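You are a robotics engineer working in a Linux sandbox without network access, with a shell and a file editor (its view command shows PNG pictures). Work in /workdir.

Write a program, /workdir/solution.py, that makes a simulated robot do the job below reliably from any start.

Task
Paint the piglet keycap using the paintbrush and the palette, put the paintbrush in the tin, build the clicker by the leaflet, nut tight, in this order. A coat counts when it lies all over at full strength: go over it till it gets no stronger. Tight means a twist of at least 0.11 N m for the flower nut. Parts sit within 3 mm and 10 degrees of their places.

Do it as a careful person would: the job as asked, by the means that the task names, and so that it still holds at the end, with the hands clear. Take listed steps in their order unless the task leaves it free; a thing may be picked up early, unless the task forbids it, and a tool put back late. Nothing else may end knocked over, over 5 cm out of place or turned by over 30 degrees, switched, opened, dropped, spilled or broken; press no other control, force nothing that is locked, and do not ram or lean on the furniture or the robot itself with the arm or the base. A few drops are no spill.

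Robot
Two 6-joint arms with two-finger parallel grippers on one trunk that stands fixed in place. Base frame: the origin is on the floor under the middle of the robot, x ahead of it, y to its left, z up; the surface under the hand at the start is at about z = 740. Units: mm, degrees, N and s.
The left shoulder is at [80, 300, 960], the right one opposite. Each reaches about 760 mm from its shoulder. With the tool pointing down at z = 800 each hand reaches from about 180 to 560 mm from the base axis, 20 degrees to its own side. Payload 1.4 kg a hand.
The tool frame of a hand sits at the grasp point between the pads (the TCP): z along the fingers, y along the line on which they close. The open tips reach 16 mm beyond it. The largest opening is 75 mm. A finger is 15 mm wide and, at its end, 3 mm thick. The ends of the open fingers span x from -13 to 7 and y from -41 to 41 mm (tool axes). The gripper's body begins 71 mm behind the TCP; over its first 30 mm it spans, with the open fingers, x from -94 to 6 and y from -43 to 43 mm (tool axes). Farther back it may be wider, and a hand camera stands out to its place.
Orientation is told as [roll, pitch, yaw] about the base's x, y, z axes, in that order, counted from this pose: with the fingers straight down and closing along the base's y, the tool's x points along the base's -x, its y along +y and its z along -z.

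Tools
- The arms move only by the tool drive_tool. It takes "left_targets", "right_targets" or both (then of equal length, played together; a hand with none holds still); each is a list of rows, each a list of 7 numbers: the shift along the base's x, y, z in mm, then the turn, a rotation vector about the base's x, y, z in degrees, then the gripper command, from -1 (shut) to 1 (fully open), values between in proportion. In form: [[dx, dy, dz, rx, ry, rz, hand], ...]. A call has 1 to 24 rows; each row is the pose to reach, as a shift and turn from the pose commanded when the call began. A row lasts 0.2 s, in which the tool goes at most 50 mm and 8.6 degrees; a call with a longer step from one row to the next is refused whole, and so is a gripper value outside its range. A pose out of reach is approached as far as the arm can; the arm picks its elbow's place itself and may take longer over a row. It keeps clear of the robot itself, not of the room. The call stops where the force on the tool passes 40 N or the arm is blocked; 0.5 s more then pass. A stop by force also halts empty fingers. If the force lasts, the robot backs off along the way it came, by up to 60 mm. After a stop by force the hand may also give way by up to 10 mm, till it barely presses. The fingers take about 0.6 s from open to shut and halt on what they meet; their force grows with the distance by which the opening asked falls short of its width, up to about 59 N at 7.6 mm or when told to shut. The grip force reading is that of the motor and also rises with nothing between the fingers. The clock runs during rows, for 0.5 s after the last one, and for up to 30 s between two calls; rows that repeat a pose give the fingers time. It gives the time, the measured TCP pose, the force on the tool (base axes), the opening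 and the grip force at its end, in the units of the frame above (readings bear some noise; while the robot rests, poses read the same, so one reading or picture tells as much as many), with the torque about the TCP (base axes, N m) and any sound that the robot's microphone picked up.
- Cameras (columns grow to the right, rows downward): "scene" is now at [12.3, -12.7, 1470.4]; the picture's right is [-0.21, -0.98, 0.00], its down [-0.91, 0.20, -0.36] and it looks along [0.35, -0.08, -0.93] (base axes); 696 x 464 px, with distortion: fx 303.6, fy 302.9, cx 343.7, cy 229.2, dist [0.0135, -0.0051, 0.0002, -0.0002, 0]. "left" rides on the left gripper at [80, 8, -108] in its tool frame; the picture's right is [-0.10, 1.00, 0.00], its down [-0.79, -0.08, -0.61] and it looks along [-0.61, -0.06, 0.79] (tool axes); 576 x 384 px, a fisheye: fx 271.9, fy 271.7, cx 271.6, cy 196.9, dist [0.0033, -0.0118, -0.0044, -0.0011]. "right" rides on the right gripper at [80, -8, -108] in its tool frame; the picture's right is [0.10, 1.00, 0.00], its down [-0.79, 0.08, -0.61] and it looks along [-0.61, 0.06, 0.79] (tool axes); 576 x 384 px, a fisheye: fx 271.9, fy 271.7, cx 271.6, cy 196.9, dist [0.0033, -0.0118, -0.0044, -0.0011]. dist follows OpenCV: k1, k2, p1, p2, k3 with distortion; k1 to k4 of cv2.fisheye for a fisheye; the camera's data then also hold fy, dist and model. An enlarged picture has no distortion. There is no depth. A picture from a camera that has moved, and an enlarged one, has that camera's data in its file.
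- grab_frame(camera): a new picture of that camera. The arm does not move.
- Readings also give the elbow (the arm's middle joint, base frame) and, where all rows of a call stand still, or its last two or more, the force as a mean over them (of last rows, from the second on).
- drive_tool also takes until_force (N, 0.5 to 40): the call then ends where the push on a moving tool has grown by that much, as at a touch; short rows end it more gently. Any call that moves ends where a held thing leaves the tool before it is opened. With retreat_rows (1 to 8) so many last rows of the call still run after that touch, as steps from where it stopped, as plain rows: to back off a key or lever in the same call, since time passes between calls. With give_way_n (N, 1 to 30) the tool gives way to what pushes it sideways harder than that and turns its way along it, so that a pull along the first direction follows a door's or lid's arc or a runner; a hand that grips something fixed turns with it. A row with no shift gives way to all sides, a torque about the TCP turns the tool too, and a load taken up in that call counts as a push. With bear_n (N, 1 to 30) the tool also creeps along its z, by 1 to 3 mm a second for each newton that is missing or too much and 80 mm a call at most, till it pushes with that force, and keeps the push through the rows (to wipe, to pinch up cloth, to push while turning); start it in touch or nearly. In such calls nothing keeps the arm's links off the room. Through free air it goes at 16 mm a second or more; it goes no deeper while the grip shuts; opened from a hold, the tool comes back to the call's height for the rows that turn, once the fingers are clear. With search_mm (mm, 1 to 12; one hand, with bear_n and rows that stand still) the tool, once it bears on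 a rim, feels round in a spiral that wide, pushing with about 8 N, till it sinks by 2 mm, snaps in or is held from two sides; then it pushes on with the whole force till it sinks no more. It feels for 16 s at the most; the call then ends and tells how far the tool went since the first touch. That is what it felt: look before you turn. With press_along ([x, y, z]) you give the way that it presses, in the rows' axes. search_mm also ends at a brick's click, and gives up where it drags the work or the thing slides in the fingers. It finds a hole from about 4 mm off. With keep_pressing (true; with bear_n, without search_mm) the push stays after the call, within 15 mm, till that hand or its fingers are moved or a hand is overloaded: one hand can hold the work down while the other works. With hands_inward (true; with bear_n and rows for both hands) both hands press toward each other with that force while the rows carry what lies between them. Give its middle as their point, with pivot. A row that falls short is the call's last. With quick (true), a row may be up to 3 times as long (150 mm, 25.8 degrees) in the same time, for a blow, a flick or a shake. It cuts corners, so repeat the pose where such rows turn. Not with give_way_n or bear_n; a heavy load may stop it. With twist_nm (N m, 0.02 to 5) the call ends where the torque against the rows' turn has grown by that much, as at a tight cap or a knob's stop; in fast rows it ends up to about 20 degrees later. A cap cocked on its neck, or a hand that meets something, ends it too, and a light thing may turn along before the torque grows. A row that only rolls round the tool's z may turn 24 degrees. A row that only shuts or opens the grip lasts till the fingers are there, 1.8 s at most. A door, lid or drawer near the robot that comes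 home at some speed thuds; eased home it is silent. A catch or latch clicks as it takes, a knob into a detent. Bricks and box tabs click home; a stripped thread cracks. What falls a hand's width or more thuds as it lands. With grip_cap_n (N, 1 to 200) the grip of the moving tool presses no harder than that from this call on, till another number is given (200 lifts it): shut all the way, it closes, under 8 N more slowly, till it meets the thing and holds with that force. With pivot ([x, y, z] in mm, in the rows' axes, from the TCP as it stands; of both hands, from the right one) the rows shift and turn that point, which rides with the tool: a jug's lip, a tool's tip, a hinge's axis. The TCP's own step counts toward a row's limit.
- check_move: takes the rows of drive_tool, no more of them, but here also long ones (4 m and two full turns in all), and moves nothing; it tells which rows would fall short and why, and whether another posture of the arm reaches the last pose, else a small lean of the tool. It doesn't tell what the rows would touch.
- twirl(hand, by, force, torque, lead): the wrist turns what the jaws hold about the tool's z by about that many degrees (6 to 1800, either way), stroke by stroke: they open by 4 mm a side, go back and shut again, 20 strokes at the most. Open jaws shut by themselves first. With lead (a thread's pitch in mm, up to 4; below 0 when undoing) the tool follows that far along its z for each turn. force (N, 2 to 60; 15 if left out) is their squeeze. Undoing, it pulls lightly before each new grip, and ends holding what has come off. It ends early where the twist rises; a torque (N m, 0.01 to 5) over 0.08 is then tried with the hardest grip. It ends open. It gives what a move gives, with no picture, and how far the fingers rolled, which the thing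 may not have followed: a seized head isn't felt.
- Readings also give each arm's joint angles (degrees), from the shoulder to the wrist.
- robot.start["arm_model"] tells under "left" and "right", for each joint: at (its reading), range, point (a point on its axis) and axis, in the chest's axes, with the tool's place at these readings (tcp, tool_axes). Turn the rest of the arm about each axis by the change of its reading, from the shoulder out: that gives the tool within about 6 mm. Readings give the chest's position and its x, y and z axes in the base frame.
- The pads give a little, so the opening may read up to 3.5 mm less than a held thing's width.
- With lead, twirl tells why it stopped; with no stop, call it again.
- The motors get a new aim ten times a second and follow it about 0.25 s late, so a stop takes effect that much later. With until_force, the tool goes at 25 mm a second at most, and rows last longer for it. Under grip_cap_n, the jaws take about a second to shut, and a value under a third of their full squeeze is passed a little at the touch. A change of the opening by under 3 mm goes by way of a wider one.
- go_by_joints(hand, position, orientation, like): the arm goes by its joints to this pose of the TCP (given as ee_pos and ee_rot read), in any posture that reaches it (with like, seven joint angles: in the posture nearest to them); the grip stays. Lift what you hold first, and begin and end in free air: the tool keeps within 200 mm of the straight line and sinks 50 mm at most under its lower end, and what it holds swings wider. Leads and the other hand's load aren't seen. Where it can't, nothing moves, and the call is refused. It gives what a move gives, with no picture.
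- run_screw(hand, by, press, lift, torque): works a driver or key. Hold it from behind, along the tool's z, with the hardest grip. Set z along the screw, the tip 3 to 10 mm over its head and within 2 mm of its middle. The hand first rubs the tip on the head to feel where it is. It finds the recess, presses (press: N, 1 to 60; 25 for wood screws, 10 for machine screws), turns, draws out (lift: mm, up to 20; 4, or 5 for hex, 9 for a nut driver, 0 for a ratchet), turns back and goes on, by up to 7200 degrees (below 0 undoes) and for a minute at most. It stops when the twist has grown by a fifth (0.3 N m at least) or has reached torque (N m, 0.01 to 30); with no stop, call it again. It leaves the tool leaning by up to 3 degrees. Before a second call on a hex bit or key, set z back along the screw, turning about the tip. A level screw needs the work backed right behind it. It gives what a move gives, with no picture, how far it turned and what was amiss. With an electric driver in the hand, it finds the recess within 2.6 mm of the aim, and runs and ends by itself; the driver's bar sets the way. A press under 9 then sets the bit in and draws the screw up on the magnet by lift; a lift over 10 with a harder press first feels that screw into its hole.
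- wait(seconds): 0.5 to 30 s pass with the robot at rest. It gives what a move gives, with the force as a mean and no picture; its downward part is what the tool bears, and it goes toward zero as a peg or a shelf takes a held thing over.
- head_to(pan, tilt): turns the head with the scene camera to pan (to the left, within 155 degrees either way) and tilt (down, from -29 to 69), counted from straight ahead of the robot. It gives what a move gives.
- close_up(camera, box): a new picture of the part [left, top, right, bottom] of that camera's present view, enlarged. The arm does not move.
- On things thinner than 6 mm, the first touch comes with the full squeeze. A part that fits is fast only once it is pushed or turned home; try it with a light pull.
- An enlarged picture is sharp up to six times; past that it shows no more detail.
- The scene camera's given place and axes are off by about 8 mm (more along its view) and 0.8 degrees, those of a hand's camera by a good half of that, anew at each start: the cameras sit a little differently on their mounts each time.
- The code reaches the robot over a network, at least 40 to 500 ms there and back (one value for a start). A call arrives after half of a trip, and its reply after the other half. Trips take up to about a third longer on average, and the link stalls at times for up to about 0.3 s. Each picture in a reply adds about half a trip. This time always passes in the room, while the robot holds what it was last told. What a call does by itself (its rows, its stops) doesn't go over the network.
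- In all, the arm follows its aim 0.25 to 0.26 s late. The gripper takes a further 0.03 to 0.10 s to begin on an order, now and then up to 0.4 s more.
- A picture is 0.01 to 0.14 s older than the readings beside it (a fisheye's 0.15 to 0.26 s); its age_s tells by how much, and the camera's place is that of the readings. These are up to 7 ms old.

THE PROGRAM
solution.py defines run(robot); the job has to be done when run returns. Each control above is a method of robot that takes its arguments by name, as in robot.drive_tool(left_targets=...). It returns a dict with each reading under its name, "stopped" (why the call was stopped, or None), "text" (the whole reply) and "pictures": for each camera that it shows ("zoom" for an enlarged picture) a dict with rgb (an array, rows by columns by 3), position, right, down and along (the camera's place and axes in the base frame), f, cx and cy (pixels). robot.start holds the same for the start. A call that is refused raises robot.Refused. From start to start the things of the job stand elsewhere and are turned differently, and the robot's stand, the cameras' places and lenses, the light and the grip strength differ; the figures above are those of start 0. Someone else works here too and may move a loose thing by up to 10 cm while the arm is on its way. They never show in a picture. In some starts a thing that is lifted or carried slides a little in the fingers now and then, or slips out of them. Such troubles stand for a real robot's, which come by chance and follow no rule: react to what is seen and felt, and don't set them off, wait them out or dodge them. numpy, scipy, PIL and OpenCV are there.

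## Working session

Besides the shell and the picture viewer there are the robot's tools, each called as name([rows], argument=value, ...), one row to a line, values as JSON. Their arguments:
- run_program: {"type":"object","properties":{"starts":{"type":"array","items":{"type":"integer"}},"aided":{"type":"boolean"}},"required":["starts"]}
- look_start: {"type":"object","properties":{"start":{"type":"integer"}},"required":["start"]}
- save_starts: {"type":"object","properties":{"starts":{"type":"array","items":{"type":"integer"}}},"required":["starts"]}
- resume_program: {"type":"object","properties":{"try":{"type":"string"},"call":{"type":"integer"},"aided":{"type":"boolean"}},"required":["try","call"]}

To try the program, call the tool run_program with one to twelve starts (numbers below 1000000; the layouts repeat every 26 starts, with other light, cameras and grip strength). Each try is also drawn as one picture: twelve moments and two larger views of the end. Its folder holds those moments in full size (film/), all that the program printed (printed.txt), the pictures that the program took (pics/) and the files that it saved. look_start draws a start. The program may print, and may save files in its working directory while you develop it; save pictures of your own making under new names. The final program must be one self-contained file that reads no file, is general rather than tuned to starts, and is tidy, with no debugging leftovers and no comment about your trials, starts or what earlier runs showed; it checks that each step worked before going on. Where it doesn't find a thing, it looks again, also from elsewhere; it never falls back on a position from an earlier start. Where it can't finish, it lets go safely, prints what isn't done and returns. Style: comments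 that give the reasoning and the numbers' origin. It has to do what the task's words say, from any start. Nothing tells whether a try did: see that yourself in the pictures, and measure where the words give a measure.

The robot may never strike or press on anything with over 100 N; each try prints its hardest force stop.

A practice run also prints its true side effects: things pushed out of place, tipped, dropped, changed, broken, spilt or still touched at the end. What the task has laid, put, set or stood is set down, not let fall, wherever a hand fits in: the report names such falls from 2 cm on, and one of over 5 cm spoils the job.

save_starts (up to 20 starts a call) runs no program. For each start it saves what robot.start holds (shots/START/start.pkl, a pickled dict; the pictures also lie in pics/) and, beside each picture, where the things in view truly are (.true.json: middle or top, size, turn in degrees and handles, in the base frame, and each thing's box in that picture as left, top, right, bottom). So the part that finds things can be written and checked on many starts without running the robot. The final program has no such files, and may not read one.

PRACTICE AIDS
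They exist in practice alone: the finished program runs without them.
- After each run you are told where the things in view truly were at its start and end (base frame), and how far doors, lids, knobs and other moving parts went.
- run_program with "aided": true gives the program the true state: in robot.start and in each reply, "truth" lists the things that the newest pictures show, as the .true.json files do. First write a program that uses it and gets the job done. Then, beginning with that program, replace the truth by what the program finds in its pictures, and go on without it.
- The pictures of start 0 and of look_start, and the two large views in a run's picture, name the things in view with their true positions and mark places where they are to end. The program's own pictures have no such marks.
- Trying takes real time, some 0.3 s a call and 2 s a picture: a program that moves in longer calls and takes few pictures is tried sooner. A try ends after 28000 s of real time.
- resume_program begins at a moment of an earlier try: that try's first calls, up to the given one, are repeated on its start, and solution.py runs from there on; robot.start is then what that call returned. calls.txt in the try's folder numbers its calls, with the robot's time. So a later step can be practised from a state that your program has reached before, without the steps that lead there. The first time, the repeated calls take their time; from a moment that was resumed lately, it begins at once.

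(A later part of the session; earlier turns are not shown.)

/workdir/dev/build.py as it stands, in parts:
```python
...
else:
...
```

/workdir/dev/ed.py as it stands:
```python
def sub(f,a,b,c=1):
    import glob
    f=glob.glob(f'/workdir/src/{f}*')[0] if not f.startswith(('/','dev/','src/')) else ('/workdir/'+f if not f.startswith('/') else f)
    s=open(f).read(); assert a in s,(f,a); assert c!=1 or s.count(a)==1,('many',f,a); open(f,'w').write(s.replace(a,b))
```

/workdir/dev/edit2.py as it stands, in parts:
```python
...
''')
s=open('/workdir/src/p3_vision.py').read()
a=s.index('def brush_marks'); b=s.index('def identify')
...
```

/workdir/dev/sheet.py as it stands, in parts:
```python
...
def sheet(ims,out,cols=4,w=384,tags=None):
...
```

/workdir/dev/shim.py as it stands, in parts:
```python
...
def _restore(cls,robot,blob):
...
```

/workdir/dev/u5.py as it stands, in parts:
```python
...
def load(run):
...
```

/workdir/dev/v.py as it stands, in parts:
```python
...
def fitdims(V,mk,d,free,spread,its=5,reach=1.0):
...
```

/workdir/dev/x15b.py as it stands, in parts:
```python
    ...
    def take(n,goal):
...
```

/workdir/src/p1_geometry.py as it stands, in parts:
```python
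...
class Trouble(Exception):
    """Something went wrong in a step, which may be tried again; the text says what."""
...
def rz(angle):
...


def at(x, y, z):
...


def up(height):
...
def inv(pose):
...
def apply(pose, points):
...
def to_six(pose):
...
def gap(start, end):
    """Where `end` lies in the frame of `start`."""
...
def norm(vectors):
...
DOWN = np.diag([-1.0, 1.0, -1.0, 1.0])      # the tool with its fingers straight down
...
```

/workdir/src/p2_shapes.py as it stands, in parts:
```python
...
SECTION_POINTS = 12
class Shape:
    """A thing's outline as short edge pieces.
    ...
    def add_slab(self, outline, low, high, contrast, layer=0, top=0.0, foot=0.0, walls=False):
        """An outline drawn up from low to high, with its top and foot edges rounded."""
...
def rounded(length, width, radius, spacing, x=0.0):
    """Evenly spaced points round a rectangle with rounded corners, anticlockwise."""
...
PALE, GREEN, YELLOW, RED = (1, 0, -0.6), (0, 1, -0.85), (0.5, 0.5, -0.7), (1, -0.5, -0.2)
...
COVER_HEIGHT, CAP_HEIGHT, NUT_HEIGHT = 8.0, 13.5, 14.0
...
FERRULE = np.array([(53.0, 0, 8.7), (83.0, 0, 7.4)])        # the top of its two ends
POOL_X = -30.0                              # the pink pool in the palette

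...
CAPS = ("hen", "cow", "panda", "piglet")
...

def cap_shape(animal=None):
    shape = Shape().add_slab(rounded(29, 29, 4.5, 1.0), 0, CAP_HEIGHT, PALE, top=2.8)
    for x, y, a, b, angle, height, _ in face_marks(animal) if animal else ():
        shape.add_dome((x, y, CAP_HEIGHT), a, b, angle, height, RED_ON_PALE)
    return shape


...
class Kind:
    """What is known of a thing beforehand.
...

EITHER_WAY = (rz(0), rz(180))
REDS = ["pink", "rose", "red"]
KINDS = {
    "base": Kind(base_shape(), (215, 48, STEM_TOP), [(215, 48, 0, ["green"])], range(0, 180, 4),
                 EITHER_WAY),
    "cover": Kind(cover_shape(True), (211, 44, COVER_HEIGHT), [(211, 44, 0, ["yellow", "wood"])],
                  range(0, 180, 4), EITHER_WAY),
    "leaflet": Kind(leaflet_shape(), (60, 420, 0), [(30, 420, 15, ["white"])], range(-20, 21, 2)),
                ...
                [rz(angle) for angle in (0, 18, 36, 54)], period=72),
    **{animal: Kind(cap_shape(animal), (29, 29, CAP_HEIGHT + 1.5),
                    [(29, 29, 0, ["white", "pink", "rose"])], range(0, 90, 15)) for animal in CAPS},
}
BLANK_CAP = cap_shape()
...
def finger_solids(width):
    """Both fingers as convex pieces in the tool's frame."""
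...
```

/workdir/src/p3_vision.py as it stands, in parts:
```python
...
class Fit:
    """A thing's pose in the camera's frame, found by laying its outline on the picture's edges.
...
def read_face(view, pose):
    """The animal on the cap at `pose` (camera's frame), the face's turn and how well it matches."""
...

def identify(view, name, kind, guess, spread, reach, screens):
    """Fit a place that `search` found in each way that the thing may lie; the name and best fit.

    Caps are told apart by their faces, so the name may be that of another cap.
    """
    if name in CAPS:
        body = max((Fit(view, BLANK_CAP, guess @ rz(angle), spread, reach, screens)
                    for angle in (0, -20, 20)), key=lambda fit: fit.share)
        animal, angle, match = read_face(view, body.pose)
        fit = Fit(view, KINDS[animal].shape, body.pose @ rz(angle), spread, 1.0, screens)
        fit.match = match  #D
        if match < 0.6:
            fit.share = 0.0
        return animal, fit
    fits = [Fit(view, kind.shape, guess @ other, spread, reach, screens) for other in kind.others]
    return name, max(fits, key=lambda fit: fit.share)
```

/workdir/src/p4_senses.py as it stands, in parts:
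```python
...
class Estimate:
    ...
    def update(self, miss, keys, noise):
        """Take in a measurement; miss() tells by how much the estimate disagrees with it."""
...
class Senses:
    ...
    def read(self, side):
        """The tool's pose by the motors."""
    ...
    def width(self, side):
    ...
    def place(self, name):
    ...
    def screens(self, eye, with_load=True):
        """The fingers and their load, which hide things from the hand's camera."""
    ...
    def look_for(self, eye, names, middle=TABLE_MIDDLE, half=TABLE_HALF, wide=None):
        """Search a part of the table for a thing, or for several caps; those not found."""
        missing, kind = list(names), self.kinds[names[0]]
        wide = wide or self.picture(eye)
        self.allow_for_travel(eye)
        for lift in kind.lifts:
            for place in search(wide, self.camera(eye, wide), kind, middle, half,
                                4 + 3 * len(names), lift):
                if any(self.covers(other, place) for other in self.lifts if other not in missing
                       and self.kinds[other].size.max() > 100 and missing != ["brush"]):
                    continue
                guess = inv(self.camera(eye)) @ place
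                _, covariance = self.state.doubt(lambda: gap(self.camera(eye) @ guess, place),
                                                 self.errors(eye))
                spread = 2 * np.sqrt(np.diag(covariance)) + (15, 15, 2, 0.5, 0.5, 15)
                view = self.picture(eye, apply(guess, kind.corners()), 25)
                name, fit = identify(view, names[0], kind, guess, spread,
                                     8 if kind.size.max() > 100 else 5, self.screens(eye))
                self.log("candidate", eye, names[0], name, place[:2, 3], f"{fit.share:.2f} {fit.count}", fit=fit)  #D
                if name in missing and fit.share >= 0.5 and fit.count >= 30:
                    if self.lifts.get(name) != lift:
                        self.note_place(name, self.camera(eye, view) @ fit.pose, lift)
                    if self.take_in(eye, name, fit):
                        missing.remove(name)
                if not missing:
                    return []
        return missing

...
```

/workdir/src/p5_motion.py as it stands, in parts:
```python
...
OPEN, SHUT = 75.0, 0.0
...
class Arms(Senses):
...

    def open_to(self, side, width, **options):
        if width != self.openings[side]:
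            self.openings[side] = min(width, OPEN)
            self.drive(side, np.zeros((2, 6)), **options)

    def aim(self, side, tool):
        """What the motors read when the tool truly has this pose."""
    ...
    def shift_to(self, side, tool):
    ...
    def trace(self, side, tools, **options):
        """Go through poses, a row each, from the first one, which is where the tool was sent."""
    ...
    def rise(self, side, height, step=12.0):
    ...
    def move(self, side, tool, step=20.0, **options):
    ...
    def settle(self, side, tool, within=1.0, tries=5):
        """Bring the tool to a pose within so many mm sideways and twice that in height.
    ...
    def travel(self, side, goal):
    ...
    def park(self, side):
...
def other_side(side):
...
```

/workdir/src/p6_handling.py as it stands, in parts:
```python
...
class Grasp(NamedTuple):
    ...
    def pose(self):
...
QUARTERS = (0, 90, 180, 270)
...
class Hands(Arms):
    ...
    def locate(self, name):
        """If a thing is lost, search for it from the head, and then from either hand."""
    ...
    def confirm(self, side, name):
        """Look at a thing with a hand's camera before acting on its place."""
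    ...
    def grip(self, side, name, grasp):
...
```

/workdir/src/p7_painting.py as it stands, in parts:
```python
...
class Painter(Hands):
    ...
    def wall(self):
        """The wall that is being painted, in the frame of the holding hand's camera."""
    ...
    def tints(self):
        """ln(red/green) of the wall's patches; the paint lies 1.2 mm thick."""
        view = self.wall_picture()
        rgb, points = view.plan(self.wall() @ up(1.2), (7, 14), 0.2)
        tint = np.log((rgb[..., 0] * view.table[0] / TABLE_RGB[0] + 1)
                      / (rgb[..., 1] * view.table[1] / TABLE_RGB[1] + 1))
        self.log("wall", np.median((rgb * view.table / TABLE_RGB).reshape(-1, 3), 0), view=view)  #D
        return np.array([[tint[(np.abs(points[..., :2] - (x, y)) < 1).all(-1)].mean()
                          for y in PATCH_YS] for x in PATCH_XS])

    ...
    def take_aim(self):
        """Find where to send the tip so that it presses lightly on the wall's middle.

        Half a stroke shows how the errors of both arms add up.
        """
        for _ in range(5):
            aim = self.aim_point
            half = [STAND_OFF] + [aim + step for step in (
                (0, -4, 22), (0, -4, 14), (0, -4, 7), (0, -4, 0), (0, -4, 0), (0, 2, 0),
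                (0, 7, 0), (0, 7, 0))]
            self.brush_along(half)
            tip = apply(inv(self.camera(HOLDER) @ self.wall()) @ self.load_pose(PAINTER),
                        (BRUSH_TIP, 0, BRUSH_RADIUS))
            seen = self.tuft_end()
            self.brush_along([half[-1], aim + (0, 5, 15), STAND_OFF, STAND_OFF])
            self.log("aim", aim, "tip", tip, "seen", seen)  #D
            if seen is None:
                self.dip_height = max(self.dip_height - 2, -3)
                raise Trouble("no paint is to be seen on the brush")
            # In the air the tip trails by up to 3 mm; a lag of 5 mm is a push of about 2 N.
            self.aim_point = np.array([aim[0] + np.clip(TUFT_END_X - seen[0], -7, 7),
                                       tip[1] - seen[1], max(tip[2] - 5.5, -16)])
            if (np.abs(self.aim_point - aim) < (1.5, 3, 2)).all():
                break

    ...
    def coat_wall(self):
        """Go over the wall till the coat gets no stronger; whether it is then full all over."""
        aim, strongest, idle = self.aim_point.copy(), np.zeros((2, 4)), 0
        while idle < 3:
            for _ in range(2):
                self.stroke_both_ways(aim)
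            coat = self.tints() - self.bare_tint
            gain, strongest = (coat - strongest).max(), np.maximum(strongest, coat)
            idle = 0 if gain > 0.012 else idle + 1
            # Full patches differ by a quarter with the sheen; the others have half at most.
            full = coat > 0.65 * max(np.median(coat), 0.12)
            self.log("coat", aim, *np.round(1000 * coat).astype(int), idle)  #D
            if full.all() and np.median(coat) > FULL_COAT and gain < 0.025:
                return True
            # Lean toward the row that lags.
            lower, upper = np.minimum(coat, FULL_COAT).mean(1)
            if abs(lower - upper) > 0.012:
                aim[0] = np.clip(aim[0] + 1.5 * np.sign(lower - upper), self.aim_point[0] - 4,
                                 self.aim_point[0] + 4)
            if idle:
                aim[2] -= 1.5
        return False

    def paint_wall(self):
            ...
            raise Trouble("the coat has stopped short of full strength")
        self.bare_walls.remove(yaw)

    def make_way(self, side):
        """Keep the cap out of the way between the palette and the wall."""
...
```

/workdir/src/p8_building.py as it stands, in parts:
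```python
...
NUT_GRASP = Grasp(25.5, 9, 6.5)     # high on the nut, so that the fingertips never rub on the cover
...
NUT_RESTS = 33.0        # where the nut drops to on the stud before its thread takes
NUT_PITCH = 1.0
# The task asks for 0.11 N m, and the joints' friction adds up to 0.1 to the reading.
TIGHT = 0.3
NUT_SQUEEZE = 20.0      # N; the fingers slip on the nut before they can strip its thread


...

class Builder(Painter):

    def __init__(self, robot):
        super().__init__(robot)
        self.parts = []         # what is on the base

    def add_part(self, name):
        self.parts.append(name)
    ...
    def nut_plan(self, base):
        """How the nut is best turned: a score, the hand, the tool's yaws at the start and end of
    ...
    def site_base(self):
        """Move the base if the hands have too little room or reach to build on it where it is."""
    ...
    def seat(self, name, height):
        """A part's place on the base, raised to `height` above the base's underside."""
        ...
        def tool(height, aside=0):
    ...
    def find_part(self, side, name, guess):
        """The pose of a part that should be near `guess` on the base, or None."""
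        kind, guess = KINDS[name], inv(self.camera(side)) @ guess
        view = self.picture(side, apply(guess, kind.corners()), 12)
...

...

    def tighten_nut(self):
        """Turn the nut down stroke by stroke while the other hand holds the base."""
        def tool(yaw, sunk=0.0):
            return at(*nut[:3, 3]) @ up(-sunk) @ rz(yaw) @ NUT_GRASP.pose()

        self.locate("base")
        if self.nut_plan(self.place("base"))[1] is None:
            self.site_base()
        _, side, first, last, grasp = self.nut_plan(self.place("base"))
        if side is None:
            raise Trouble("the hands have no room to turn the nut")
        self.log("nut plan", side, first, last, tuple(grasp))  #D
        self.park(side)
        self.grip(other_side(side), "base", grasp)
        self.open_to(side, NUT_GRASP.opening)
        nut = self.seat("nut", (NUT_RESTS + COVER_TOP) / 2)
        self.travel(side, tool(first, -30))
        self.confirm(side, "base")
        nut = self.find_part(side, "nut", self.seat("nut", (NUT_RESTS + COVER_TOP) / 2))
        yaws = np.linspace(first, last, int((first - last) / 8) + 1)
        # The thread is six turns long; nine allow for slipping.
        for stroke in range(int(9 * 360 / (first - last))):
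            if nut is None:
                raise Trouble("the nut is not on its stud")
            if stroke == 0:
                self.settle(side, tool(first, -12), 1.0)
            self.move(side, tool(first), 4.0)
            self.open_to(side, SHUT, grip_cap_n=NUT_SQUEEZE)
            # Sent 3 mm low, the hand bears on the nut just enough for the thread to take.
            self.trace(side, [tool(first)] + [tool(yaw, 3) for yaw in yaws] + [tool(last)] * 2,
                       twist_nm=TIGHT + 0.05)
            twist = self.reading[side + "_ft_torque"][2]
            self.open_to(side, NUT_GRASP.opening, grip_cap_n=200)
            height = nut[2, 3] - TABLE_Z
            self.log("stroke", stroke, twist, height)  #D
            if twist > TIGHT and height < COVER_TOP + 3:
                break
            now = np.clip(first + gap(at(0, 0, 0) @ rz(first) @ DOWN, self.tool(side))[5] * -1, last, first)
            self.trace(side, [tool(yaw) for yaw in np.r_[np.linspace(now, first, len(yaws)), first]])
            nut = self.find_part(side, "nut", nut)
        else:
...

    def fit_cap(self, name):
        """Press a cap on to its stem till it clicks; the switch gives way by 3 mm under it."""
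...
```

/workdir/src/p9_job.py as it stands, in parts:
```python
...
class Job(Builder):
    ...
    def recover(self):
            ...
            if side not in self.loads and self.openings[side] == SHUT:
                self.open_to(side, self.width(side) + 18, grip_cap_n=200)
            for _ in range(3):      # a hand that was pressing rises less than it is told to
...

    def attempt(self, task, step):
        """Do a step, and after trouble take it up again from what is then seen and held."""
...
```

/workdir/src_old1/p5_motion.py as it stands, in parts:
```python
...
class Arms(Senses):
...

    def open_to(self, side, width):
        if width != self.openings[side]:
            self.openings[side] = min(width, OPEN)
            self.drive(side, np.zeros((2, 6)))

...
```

View /workdir/view/a.png

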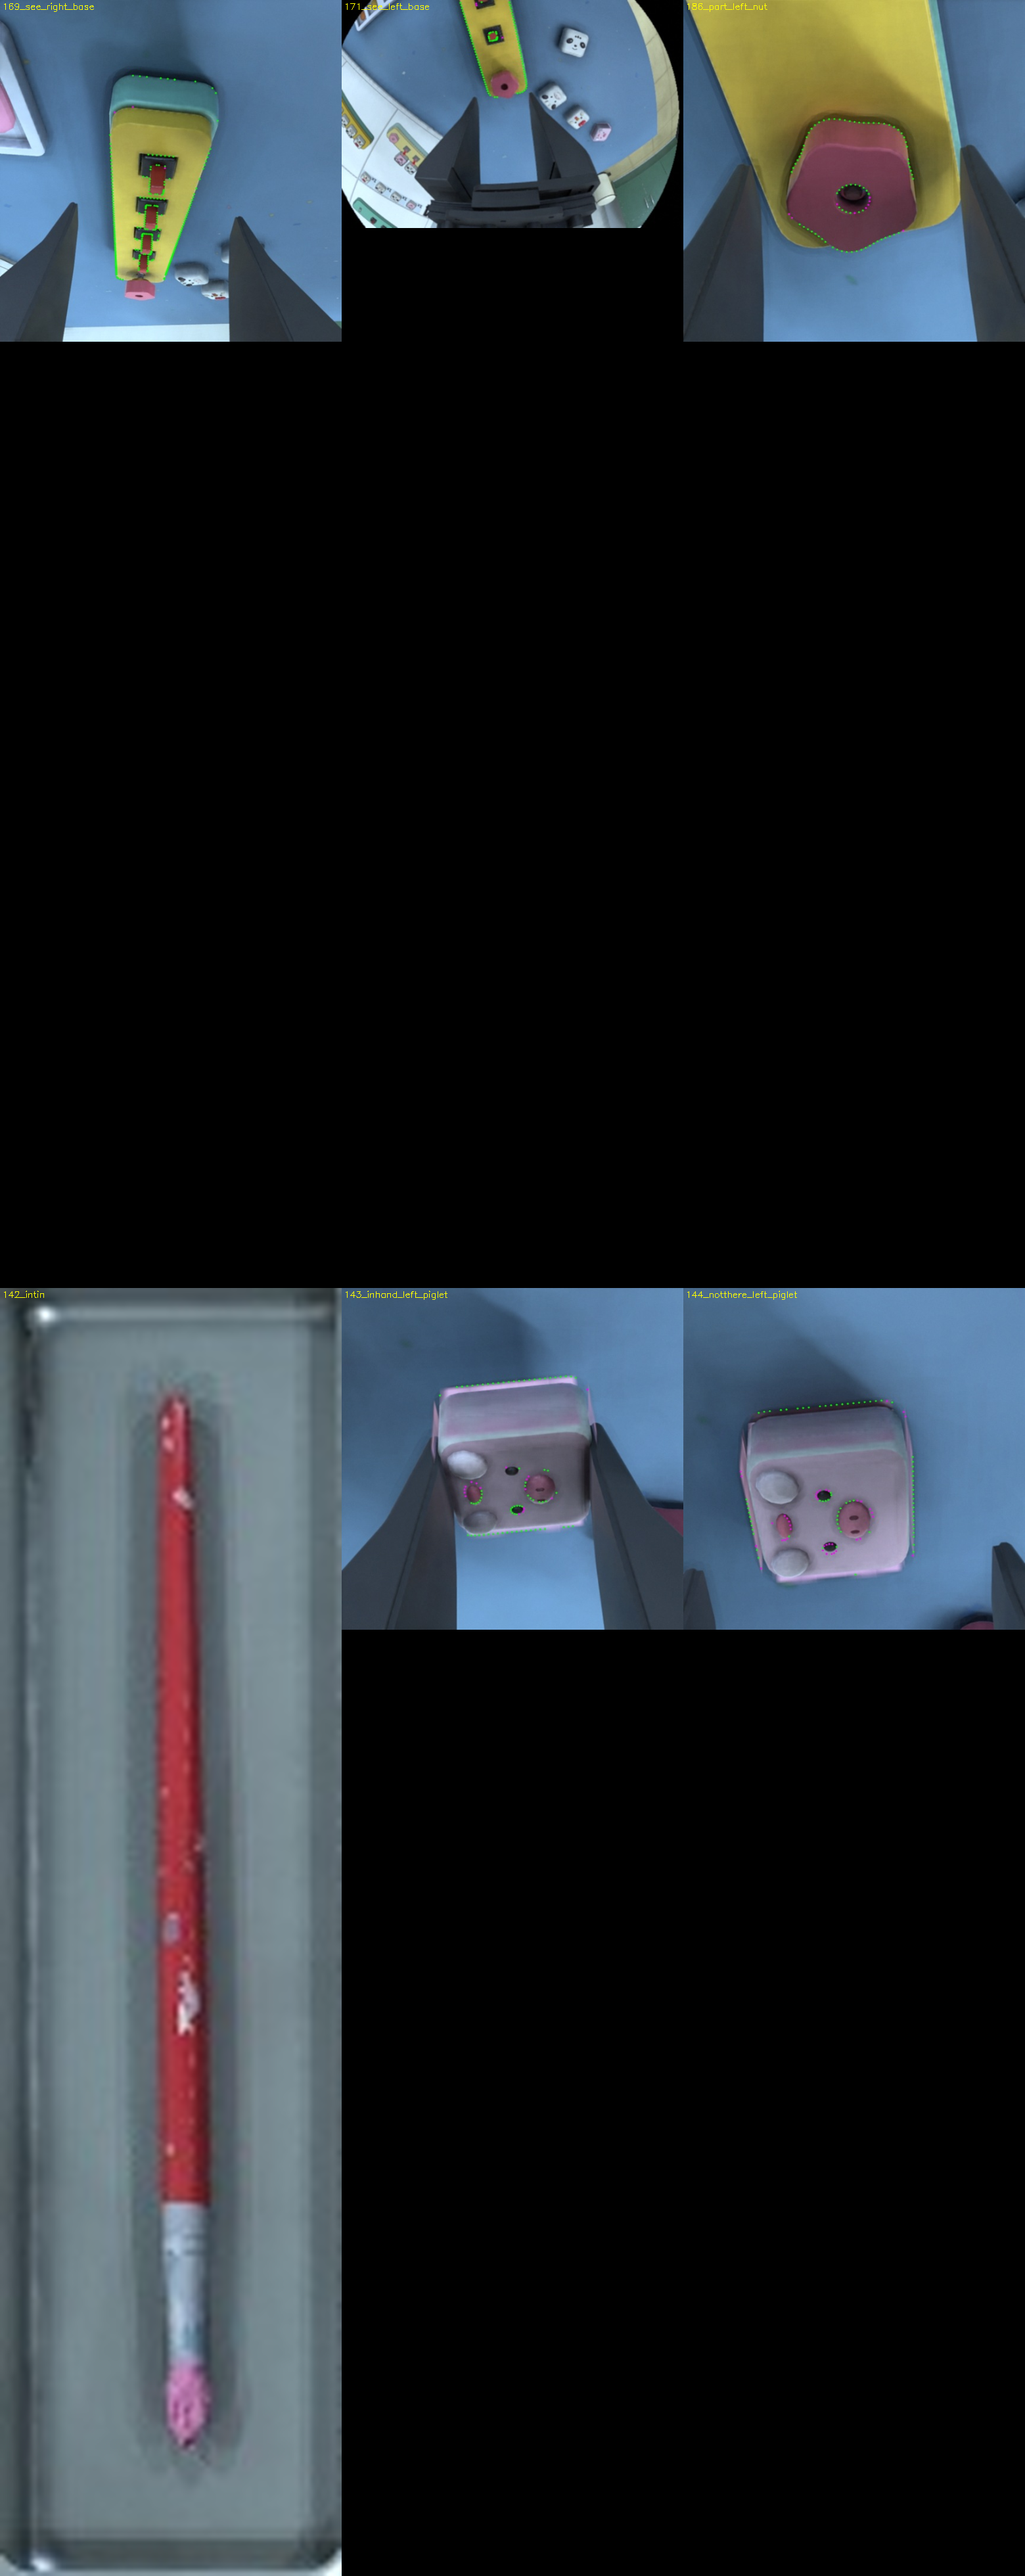

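```bash
cd /workdir/dev; cat sheet.py; cat > u11.py <<'E'
from v import *
S=pickle.load(open('/workdir/runs/040_start25/sights.pkl','rb'))
def mk(s):
    v=object.__new__(View); v.__dict__.update(s['view']); v.rgb=s['rgb'].astype(np.float32); return v
print([(s['n'],s['a'][0]) for s in S if 'piglet' in s['a']])
ims=[np.ascontiguousarray(s['rgb'][120:520,80:480,::-1]) for s in S if s['n'] in (143,144)]
sheet(ims,'/workdir/view/a.png',2,800)
E
python3 u11.py
```

```text
import pickle,sys,cv2,numpy as np
def sheet(ims,out,cols=4,w=384,tags=None):
    o=[]
    for i,im in enumerate(ims):
        s=w/im.shape[1]; im=cv2.resize(im,None,fx=s,fy=s,interpolation=cv2.INTER_AREA if s<1 else cv2.INTER_CUBIC)
        o.append(im)
    h=max(i.shape[0] for i in o); res=[]
    for i,im in enumerate(o):
        c=np.zeros((h,w,3),np.uint8); c[:im.shape[0],:im.shape[1]]=im[:h,:w]
        if tags: cv2.putText(c,str(tags[i]),(3,14),0,0.45,(0,255,255),1)
        res.append(c)
    while len(res)%cols: res.append(res[0]*0)
    cv2.imwrite(out,np.vstack([np.hstack(res[i:i+cols]) for i in range(0,len(res),cols)]))
if __name__=='__main__':
    S=pickle.load(open(sys.argv[1]+'/shots.pkl','rb')); idx=list(eval(sys.argv[2],{'S':S,'n':len(S)}))
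    sheet([S[i]['rgb'][:,:,::-1] for i in idx],'view/a.png',int(sys.argv[3]),int(sys.argv[4]),[f"{i} {S[i]['tag']}" for i in idx])Traceback (most recent call last):
  File "/workdir/dev/u11.py", line 5, in <module>
    print([(s['n'],s['a'][0]) for s in S if 'piglet' in s['a']])
                                            ^^^^^^^^^^^^^^^^^^
ValueError: The truth value of an array with more than one element is ambiguous. Use a.any() or a.all()
```

View /workdir/view/a.png

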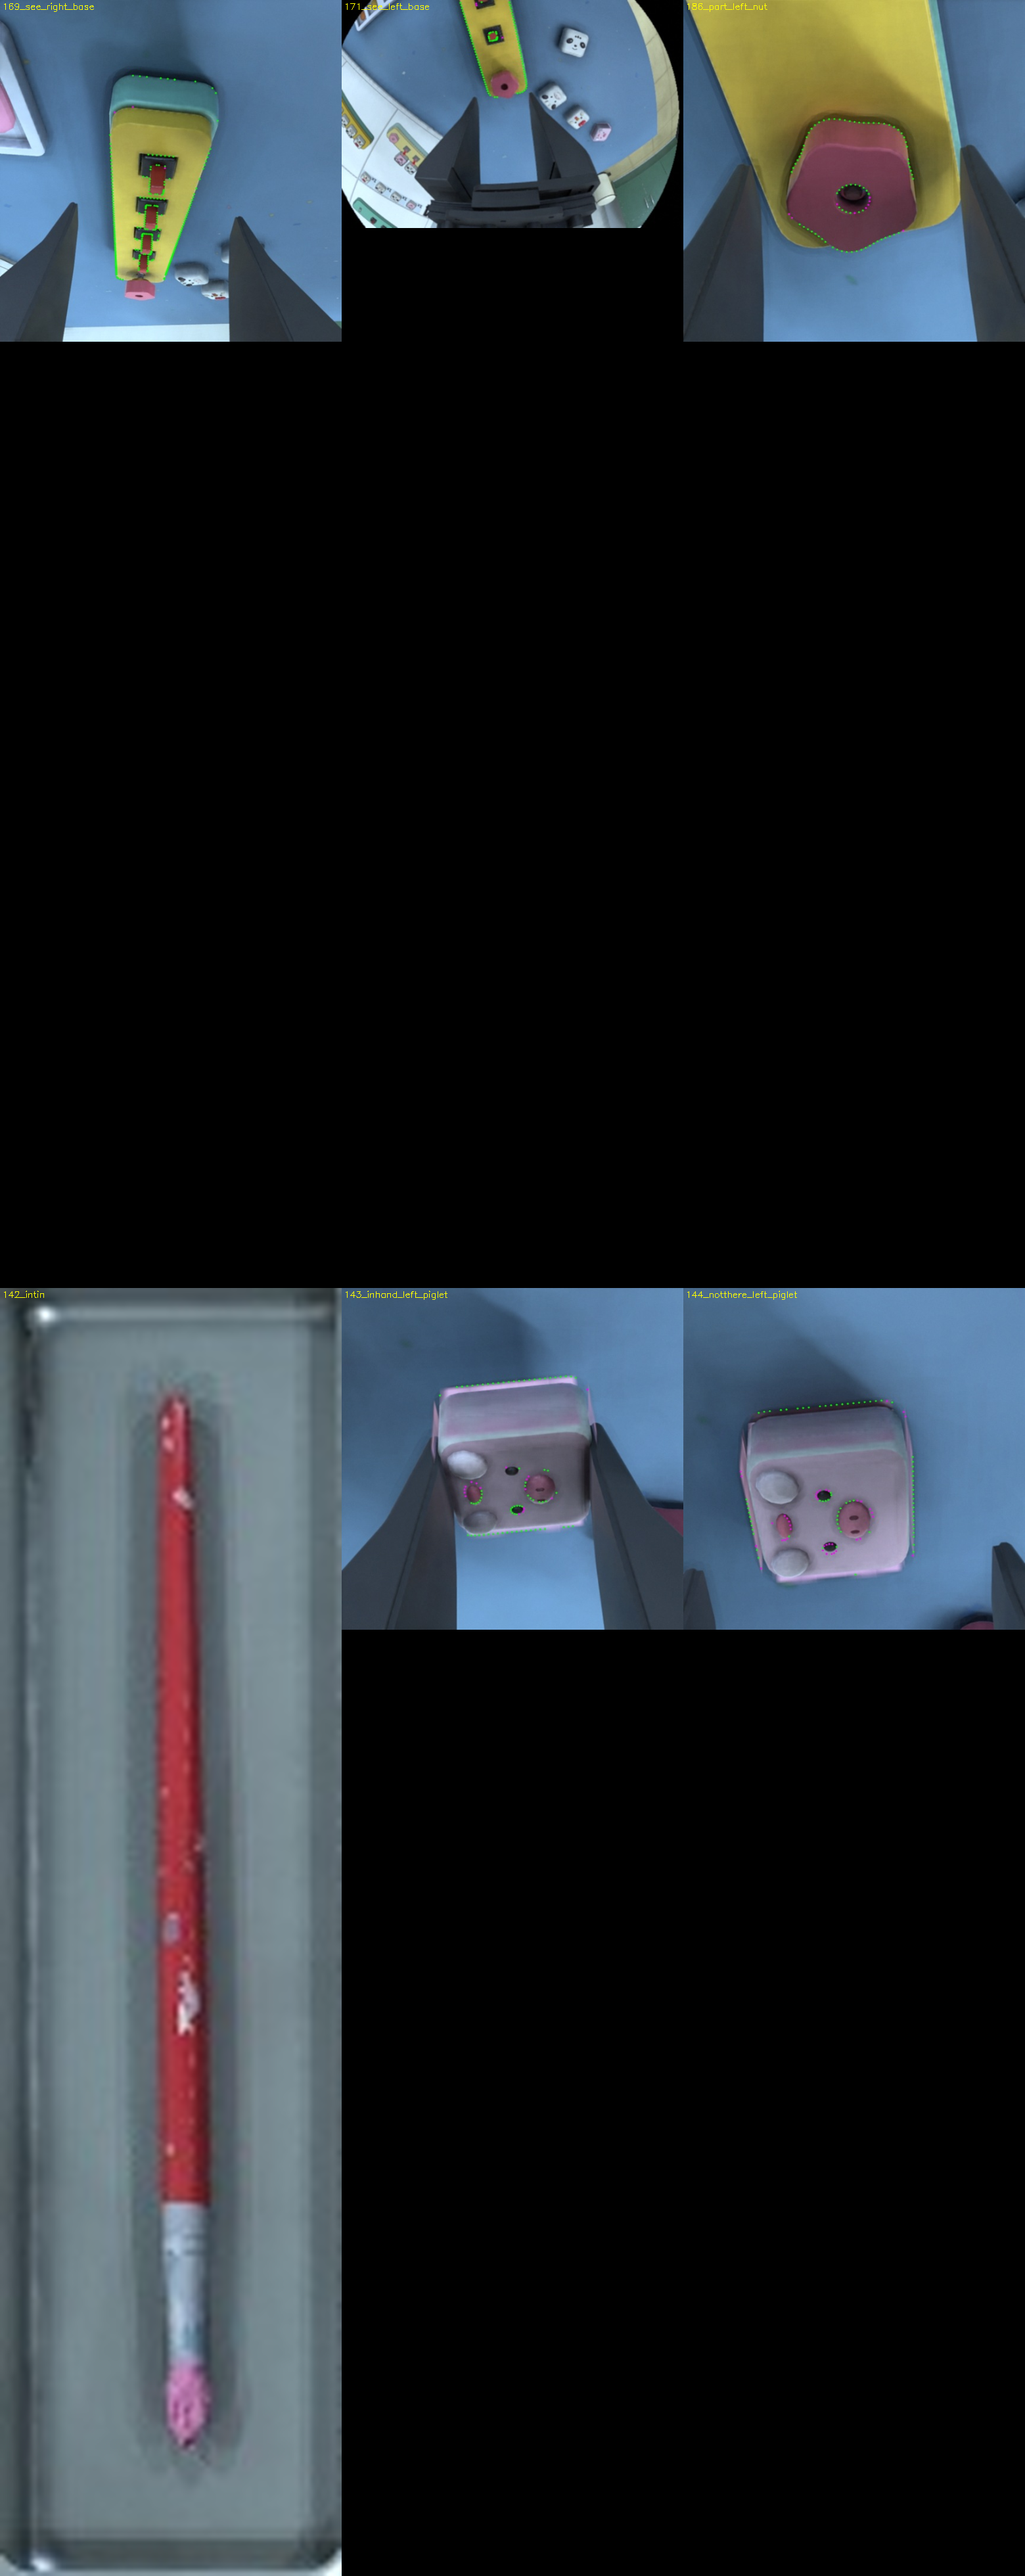

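```bash
cd /workdir/dev; sed -i "s/if 'piglet' in s\['a'\]/if 'piglet' in [x for x in s['a'] if isinstance(x,str)]/" u11.py; sed -i 's/    h=max(i.shape\[0\] for i in o); res=\[\]/    h=min(max(i.shape[0] for i in o),int(1.3*w)); res=[]/' sheet.py; python3 u11.py
```

```text
[(22, 'see'), (52, 'see'), (53, 'see'), (54, 'in hand'), (55, 'in hand'), (56, 'see'), (57, 'see'), (58, 'see'), (59, 'in hand'), (65, 'in hand'), (79, 'in hand'), (80, 'see'), (81, 'see'), (82, 'see'), (83, 'in hand'), (86, 'in hand'), (101, 'in hand'), (102, 'see'), (103, 'see'), (104, 'see'), (105, 'in hand'), (108, 'in hand'), (120, 'in hand'), (121, 'see'), (122, 'see'), (123, 'see'), (124, 'in hand'), (127, 'in hand'), (143, 'in hand'), (144, 'not there'), (145, 'candidate'), (146, 'candidate'), (147, 'see')]
```

View /workdir/view/a.png

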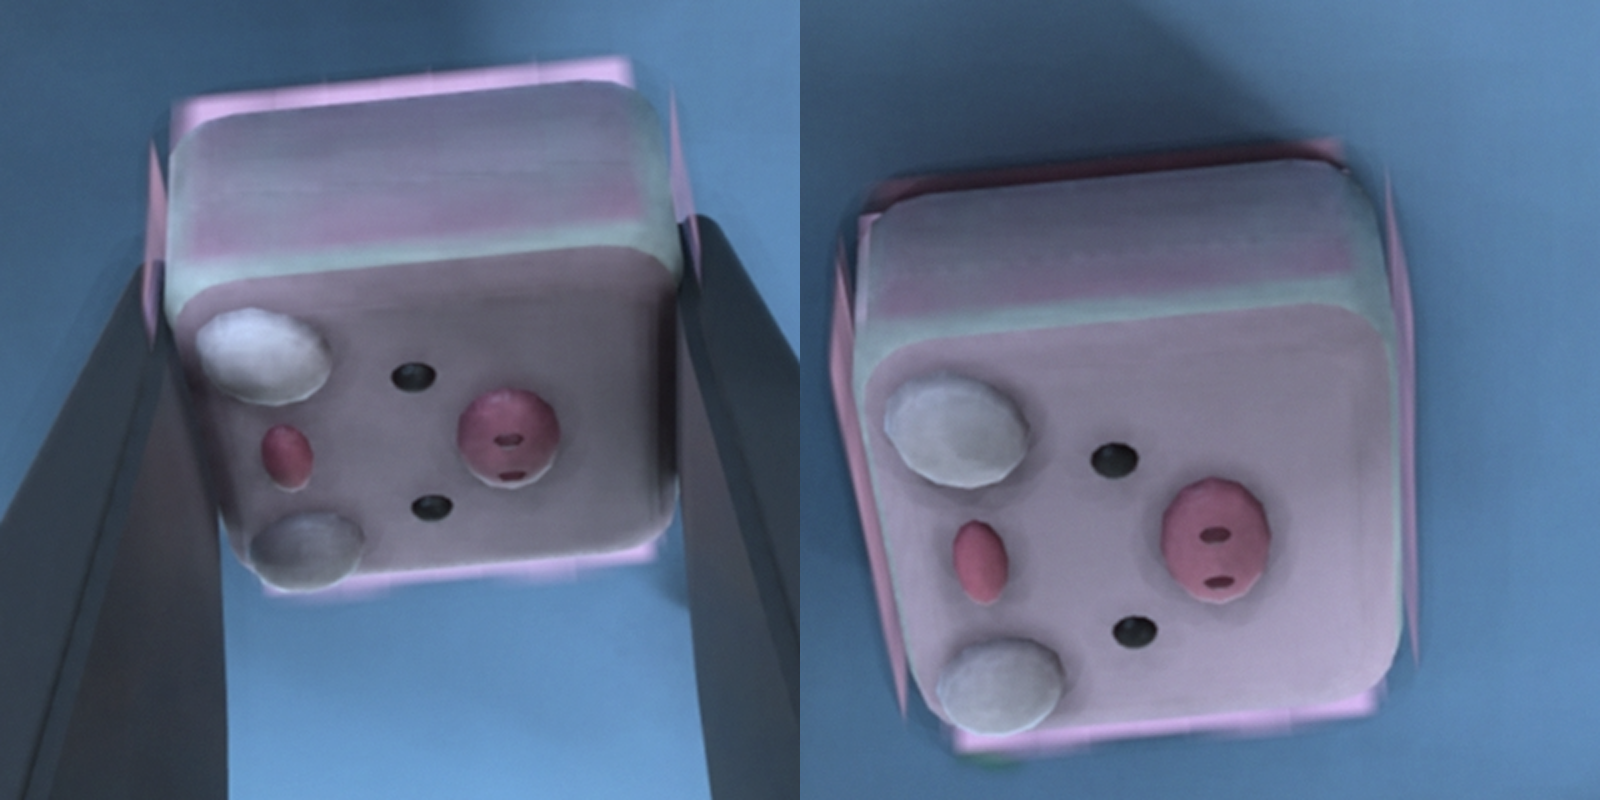

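```bash
cd /workdir/dev; grep -h -o 'stopped in row[^|]*' ../runs/03[3-6]*/log.txt | sort | uniq -c | head -5; cat > u12.py <<'E'
from v import *
S=pickle.load(open('/workdir/runs/040_start25/sights.pkl','rb'))
def mk(s):
    v=object.__new__(View); v.__dict__.update(s['view']); v.rgb=s['rgb'].astype(np.float32); return v
def shape(d,painted):
    sh=cap_shape('piglet')
    for yaw in painted:
        sec=apply(rz(-yaw),sh.sections); c=(sec[:,0,0]<-13.4)&(sec[:,0,2]<2)
        sec[c,:,0]=-14.5-d['off']; sec[c,:,2]=np.linspace(d['z0'],d['z1'],12)
        sh.sections=apply(rz(yaw),sec); sh.directions[c]=apply(rz(yaw),(0,-1,0))
    return sh
def scr(s): return [apply(inv(s['mounts']['left']),so) for so in finger_solids(s['widths']['left'])]
V=[[mk(s),s['pose'],scr(s)] for s in S if s['n'] in (143,144,146,147)]
d=dict(off=1.2,z0=0,z1=13.5)
for it in range(2):
    r=fitdims(V,lambda d:shape(d,QUARTERS),d,['off','z0','z1'],(3,3,5,3,3,3),reach=1.5); print(r[0] if isinstance(r,tuple) else r); d=r[0] if isinstance(r,tuple) else r
order=[90,270,0,180]
for s in S:
    if s['a'][0] in('in hand',) and s['a'][2]=='piglet':
        k=sum(s['n']>n for n in (70,90,110,130)); sh=shape(d,order[:k])
        f=Fit(mk(s),sh,s['pose'],np.array((2,2,2,3,3,3))*2,3,scr(s)); f=Fit(mk(s),sh,f.pose,np.array((2,2,2,3,3,3))*2,1,scr(s))
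        print(s['n'],k,round(f.share,2),to_six(inv(DOWN)@s['mounts']['left']@f.pose)[:3],to_six(inv(DOWN)@s['mounts']['left']@s['pose'])[:3])
E
python3 u12.py; grep 'at grasp left piglet' ../runs/040*/log.txt | cut -c1-130
```

```text
      4 stopped in row 19 (left hand): the torque grew by the amount asked; the commanded pose is now the measured one
      4 stopped in row 3 (left hand): the torque grew by the amount asked; the commanded pose is now the measured one
      2 stopped in row 7 (left hand): the torque grew by the amount asked; the commanded pose is now the measured one
{'off': 0.88, 'z0': -0.63, 'z1': 12.64} [0.86 0.87 0.9  0.9 ]
{'off': 0.8770407830930629, 'z0': -0.625140732086057, 'z1': 12.635544911826615}
{'off': 0.9, 'z0': -0.74, 'z1': 12.28} [0.88 0.87 0.88 0.88]
{'off': 0.9005916684631776, 'z0': -0.7378087620612929, 'z1': 12.277036229498618}
54 0 0.93 [ -0.67   0.02 -16.79] [ -0.7    0.05 -16.75]
55 0 0.99 [ -0.78   0.03 -16.65] [ -0.79   0.02 -16.63]
59 0 0.87 [ -2.28   0.12 -17.97] [ -2.28   0.11 -17.96]
65 0 0.82 [ -2.38   0.05 -17.84] [ -2.42   0.09 -17.79]
79 1 0.79 [ -2.18   0.05 -18.03] [ -2.26   0.1  -17.91]
83 1 0.89 [ -2.46   0.07 -18.88] [ -2.27   0.02 -18.23]
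86 1 0.81 [ -2.55   0.11 -18.61] [ -2.43   0.11 -17.91]
101 2 0.85 [ -2.37   0.04 -18.76] [ -1.18   0.12 -19.49]
105 2 0.86 [ -2.86   0.08 -18.72] [ -2.8    0.11 -18.8 ]
108 2 0.84 [ -2.98   0.05 -18.54] [ -2.96   0.15 -18.57]
120 3 0.88 [ -2.69   0.15 -18.87] [ -2.66   0.11 -18.91]
124 3 0.87 [ -1.05  -0.26 -20.87] [ -1.03   0.01 -20.08]
127 3 0.85 [ -0.95  -0.35 -21.06] [ -1.03  -0.1  -20.16]
143 4 0.88 [ -0.78  -0.26 -21.32] [ -3.37  -0.04 -17.21]
[61 71] at grasp left piglet [ 0.   0.6 17.6  0.   0.  90. ] [-0.03 -1.39 -0.82 -0.05 -0.21 -0.33] 
[77 94] at grasp left piglet [ -0.    -2.57  18.91  11.77 -11.77  89.44] [ 0.21 -0.15  0.27 -0.22 -0.11 -0.3 ] 
[157 286] at grasp left piglet [  0.     2.57  18.91 -11.77 -11.77 -89.44] [-0.03 -1.   -0.98  0.03 -0.17  0.  ] 
[230 477] at grasp left piglet [ -2.57   0.    18.91   0.   -15.     0.  ] [-1.06  0.03 -0.18 -0.   -0.09 -0.02] 
[295 638] at grasp left piglet [  2.57  -0.    18.91  23.49  -0.   178.46] [ 0.2  -0.2  -0.16  0.19  0.01 -0.24] 
```

```bash
cd /workdir/dev; cat > edit3.py <<'E'
from ed import sub
sub('p2','''def cap_shape(animal=None):
    shape = Shape().add_slab(rounded(29, 29, 4.5, 1.0), 0, CAP_HEIGHT, PALE, top=2.8)
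''','''def cap_shape(animal=None, painted=()):
    """painted: the walls that bear a coat, each by the turn that takes the -x wall to it."""
    shape = Shape().add_slab(rounded(29, 29, 4.5, 1.0), 0, CAP_HEIGHT, PALE, top=2.8)
    for yaw in painted:     # a coat stands out beyond the wall's rounded edges
        sections = apply(rz(-yaw), shape.sections)
        coated = sections[:, 0, 0] < -13.4
        sections[coated, :, 0] = -14.5 - COAT
        sections[coated, :, 2] = np.linspace(-0.7, 12.3, SECTION_POINTS)
        shape.sections = apply(rz(yaw), sections)
        shape.directions[coated] = apply(rz(yaw), (0, -1, 0))
''')
sub('p2','POOL_X = -30.0 ','COAT = 0.9                                  # how thick the paint lies\nPOOL_X = -30.0 ')
sub('p2','''    **{animal: Kind(cap_shape(animal), (29, 29, CAP_HEIGHT + 1.5),
                    [(29, 29, 0, ["white", "pink", "rose"])], range(0, 90, 15)) for animal in CAPS},
''','''    **{animal: cap_kind(animal) for animal in CAPS},
''')
sub('p2','''EITHER_WAY = (rz(0), rz(180))
''','''def cap_kind(animal, painted=()):
    return Kind(cap_shape(animal, painted), (29, 29, CAP_HEIGHT + 1.5),
                [(29, 29, 0, ["white", "pink", "rose"])], range(0, 90, 15))


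EITHER_WAY = (rz(0), rz(180))
''')
s=open('/workdir/src/p3_vision.py').read()
s=s[:s.index('def identify')]+'''def identify(view, name, kinds, guesses, spread, screens):
    """Fit a place that `search` found in each way that the thing may lie; the name and best fit.

    Caps are told apart by their faces, so the name may be that of another cap.
    """
    reach = 8 if kinds[name].size.max() > 100 else 5
    if name in CAPS:
        body = max((Fit(view, BLANK_CAP, guesses[0] @ rz(angle), spread, reach, screens)
                    for angle in (0, -20, 20)), key=lambda fit: fit.share)
        animal, angle, match = read_face(view, body.pose)
        fit = Fit(view, kinds[animal].shape, body.pose @ rz(angle), spread, 1.5, screens)
        fit.match = match  #D
        if match < 0.6:
            fit.share = 0.0
        return animal, fit
    fits = [Fit(view, kinds[name].shape, guess, spread, reach, screens) for guess in guesses]
    identify.shares = [round(fit.share, 2) for fit in fits]  #D
    return name, max(fits, key=lambda fit: fit.share)
'''
open('/workdir/src/p3_vision.py','w').write(s)
sub('p4','''                name, fit = identify(view, names[0], kind, guess, spread,
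                                     8 if kind.size.max() > 100 else 5, self.screens(eye))
''','''                ways = kind.others
                if ways is EITHER_WAY and names[0] in self.lifts:
                    # A part of it looks much the same either way round, and a push does not
                    # turn it end for end.
                    ways = [way for way in ways if (place @ way)[:2, 0] @ self.place(names[0])[:2, 0] > 0]
                name, fit = identify(view, names[0], self.kinds, [guess @ way for way in ways],
                                     spread, self.screens(eye))
''')
sub('p4','''f"{fit.share:.2f} {fit.count}", fit=fit)  #D
                if name in missing''','''f"{fit.share:.2f} {fit.count}", fit.match if name in CAPS else identify.shares, fit=fit)  #D
                if name in missing''')
sub('p7','''        self.bare_walls.remove(yaw)
''','''        self.bare_walls.remove(yaw)
        self.kinds["piglet"] = cap_kind("piglet", set(QUARTERS) - self.bare_walls)
''')
sub('p7','''patches; the paint lies 1.2 mm thick."""''','''patches."""''')
sub('p7','self.wall() @ up(1.2)','self.wall() @ up(COAT)')
sub('p7','a lag of 5 mm is a push of about 2 N','a lag of 6.5 mm is a push of about 2 N')
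sub('p7','max(tip[2] - 5.5, -16)','max(tip[2] - 6.5, -16)')
sub('p7','while idle < 3:','while idle < 4:')
sub('p7','''                aim[2] -= 1.5
''','''                aim[2] = max(aim[2] - 1.5, self.aim_point[2] - 6)
''')
sub('p8','kind, guess = KINDS[name], inv','kind, guess = self.kinds[name], inv')
sub('p8','''NUT_PITCH = 1.0
# The task asks for 0.11 N m, and the joints' friction adds up to 0.1 to the reading.
TIGHT = 0.3
NUT_SQUEEZE = 20.0      # N; the fingers slip on the nut before they can strip its thread
''','''# The nut goes down by 5.7 mm in six turns. Over the last 200 degrees its twist grows to 0.2 N m,
# and then it stops dead. The task asks for 0.11; the joints' friction may feign as much.
NUT_TRAVEL, TIGHT = 5.7, 0.25
''')
sub('p8','''        self.parts = []         # what is on the base
''','''        self.parts = []         # what is on the base
        self.nut_start = None   # the nut's height before it was first turned
''')
s=open('/workdir/src/p8_building.py').read()
a=s.index('    def tighten_nut'); b=s.index('    def fit_cap')
s=s[:a]+'''    def tighten_nut(self):
        """Turn the nut down stroke by stroke while the other hand holds the base."""
        self.locate("base")
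        if self.nut_plan(self.place("base"))[1] is None:
            self.site_base()
        _, side, first, last, grasp = self.nut_plan(self.place("base"))
        if side is None:
            raise Trouble("the hands have no room to turn the nut")
        self.log("nut plan", side, first, last, tuple(grasp))  #D
        self.park(side)
        self.grip(other_side(side), "base", grasp)
        self.open_to(side, NUT_GRASP.opening)
        self.travel(side, over_nut(self.seat("nut", NUT_RESTS + 28), first))
        self.confirm(side, "base")
        nut, stops = self.seat("nut", NUT_RESTS - NUT_TRAVEL / 2), 0
        for stroke in range(int(10 * 360 / (first - last))):
            nut = self.find_part(side, "nut", nut)
            if nut is None:
                raise Trouble("the nut is not on its stud")
            if stroke == 0:
                self.settle(side, up(14) @ over_nut(nut, first))
            self.nut_start = self.nut_start or nut[2, 3]
            left = NUT_TRAVEL - self.nut_start + nut[2, 3]
            # A stop takes effect 0.25 s late, and against the dead stop the twist grows by
            # 0.17 N m a degree. So the last turn or two go slowly.
            stopped, turned = self.turn_nut(side, nut, first, last, 8 if left > 1.6 else 2)
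            stops = stops + 1 if stopped else 0
            self.log("stroke", stroke, left, stopped, turned)  #D
            if stops > 1 and turned < 20:       # it goes no farther from a fresh grip either
                if left > 2.5:
                    raise Trouble("the nut has jammed on its way down")
                self.rise(side, 45)
                self.open_to(other_side(side), grasp.opening)
                return self.rise(other_side(side), 60)
            back = np.linspace(first - turned, first, int(turned / 8) + 2)
            self.trace(side, [over_nut(nut, yaw) for yaw in np.r_[back, first]])
        raise Trouble("the nut does not come tight")

    def turn_nut(self, side, nut, first, last, pace):
        """One stroke at `pace` degrees a row; whether the twist stopped it, and how far it went."""
        self.move(side, over_nut(nut, first), 4.0)
        if norm(self.shift_to(side, over_nut(nut, first))[:3]) > 6:
            raise Trouble("a finger has caught on the nut")
        self.open_to(side, SHUT)
        # Sent 3 mm low, the hand bears on the nut just enough for the thread to take.
        tools = [up(-3 * (yaw < first)) @ over_nut(nut, yaw)
                 for yaw in np.linspace(first, last, int((first - last) / pace) + 1)]
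        for row in range(0, len(tools) - 1, 24):
            stopped = self.trace(side, tools[row:row + 25], twist_nm=TIGHT)
            if abs(self.width(side) - NUT_GRASP.width) > 4:
                raise Trouble("the fingers have slipped off the nut")
            if stopped:
                break
        turned = gap(tools[0], self.tool(side))[5]
        self.open_to(side, NUT_GRASP.opening)
        return bool(stopped), np.clip(turned, 0, first - last)

'''+s[b:]
s=s.replace('''class Builder(Painter):''','''def over_nut(nut, yaw):
    """The tool's pose that grips the nut, however that is turned."""
    return at(*nut[:3, 3]) @ rz(yaw) @ NUT_GRASP.pose()


class Builder(Painter):''')
open('/workdir/src/p8_building.py','w').write(s)
sub('p9','self.open_to(side, self.width(side) + 18, grip_cap_n=200)','self.open_to(side, max(self.width(side) + 18, 43))')
sub('p5','''    def open_to(self, side, width, **options):''','''    def open_to(self, side, width):''')
sub('p5','np.zeros((2, 6)), **options)','np.zeros((2, 6)))')
E
python3 edit3.py; cat > x23.py <<'E'

def experiment(robot):
    job=_restore(Job,robot,BLOB); job.nut_start=None; job.kinds['piglet']=cap_kind('piglet',QUARTERS)
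    steps=list(job.steps())[-6:]
    while steps and job.attempt(*steps[0]):
        del steps[0]; job.done(steps)
E
cd ..; python3 dev/build.py dev/x23.py runs/040_start25/keep_6.pkl
```

```text
2256 lines
```

resume_program(try="040_start25", call=431, aided=true)

```text
start 25: the program ran to its end; ended at 1495 s after 331 calls; force stops 0; side effects: ck piglet is still touched; picture: runs/041_start25/film.png
truly, at the start (base frame, mm): paintbrush middle [385.0, -336.0, 762.0], turned 28.0 degrees; piglet keycap middle [383.0, 106.0, 747.0], turned -23.0 degrees; palette middle [410.0, -93.0, 745.0], turned -26.0 degrees; tin top [267.0, -255.0, 744.0], turned -94.0 degrees; clicker base middle [306.0, 28.0, 759.0], turned -169.0 degrees; clicker cover middle [473.0, 226.0, 744.0], turned -80.0 degrees; flower nut middle [343.0, 368.0, 747.0], turned -42.0 degrees; hen keycap middle [350.0, 240.0, 747.0], turned 10.0 degrees; cow keycap middle [361.0, 183.0, 747.0], turned -88.0 degrees; panda keycap middle [299.0, 140.0, 747.0], turned 128.0 degrees; brush rest middle [387.0, -340.0, 752.0], turned -62.0 degrees; tin middle [267.0, -255.0, 749.0], turned -94.0 degrees; first switch stem middle [383.0, 42.0, 774.0], slid to -0.0 (shut 0.0, open 3.0); second switch stem middle [345.0, 35.0, 774.0], slid to -0.0 (shut 0.0, open 3.0); third switch stem middle [308.0, 28.0, 774.0], slid to -0.0 (shut 0.0, open 3.0); fourth switch stem middle [271.0, 21.0, 774.0], slid to -0.0 (shut 0.0, open 3.0)
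truly, at the end (base frame, mm): paintbrush middle [264.0, -256.0, 749.0], turned -3.0 degrees; piglet keycap middle [287.0, 531.0, 918.0], turned -134.0 degrees; palette middle [410.0, -93.0, 745.0], turned -26.0 degrees; tin top [263.0, -254.0, 744.0], turned -94.0 degrees; clicker base middle [342.0, 47.0, 759.0], turned 60.0 degrees; clicker cover middle [343.0, 47.0, 762.0], turned 60.0 degrees; flower nut middle [385.0, 120.0, 774.0], turned -105.0 degrees; hen keycap middle [303.0, -21.0, 781.0], turned 60.0 degrees; cow keycap middle [322.0, 12.0, 781.0], turned 60.0 degrees; panda keycap middle [341.0, 45.0, 781.0], turned 60.0 degrees; brush rest middle [387.0, -340.0, 752.0], turned -62.0 degrees; tin middle [263.0, -254.0, 749.0], turned -94.0 degrees; leaflet middle [635.0, -25.0, 873.0], turned -90.0 degrees
truly, parts that move: first switch stem slides from 0 (shut) to 3 (open) mm: -0 at the start, -0 to 3 on the way, -0 at the end; second switch stem slides from 0 (shut) to 3 (open) mm: -0 at the start, -0 to 3 on the way, -0 at the end; third switch stem slides from 0 (shut) to 3 (open) mm: -0 at the start, -0 to 3 on the way, -0 at the end; fourth switch stem slides from 0 (shut) to 3 (open) mm: -0 at the start, -0 to -0 on the way, -0 at the end
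click the piglet on: the base is not where it was
click the piglet on: the base is nowhere to be seen
click the piglet on: the base is nowhere to be seen
click the piglet on: the base is not where it was
click the piglet on: the base is nowhere to be seen
click the piglet on: the base is nowhere to be seen
```

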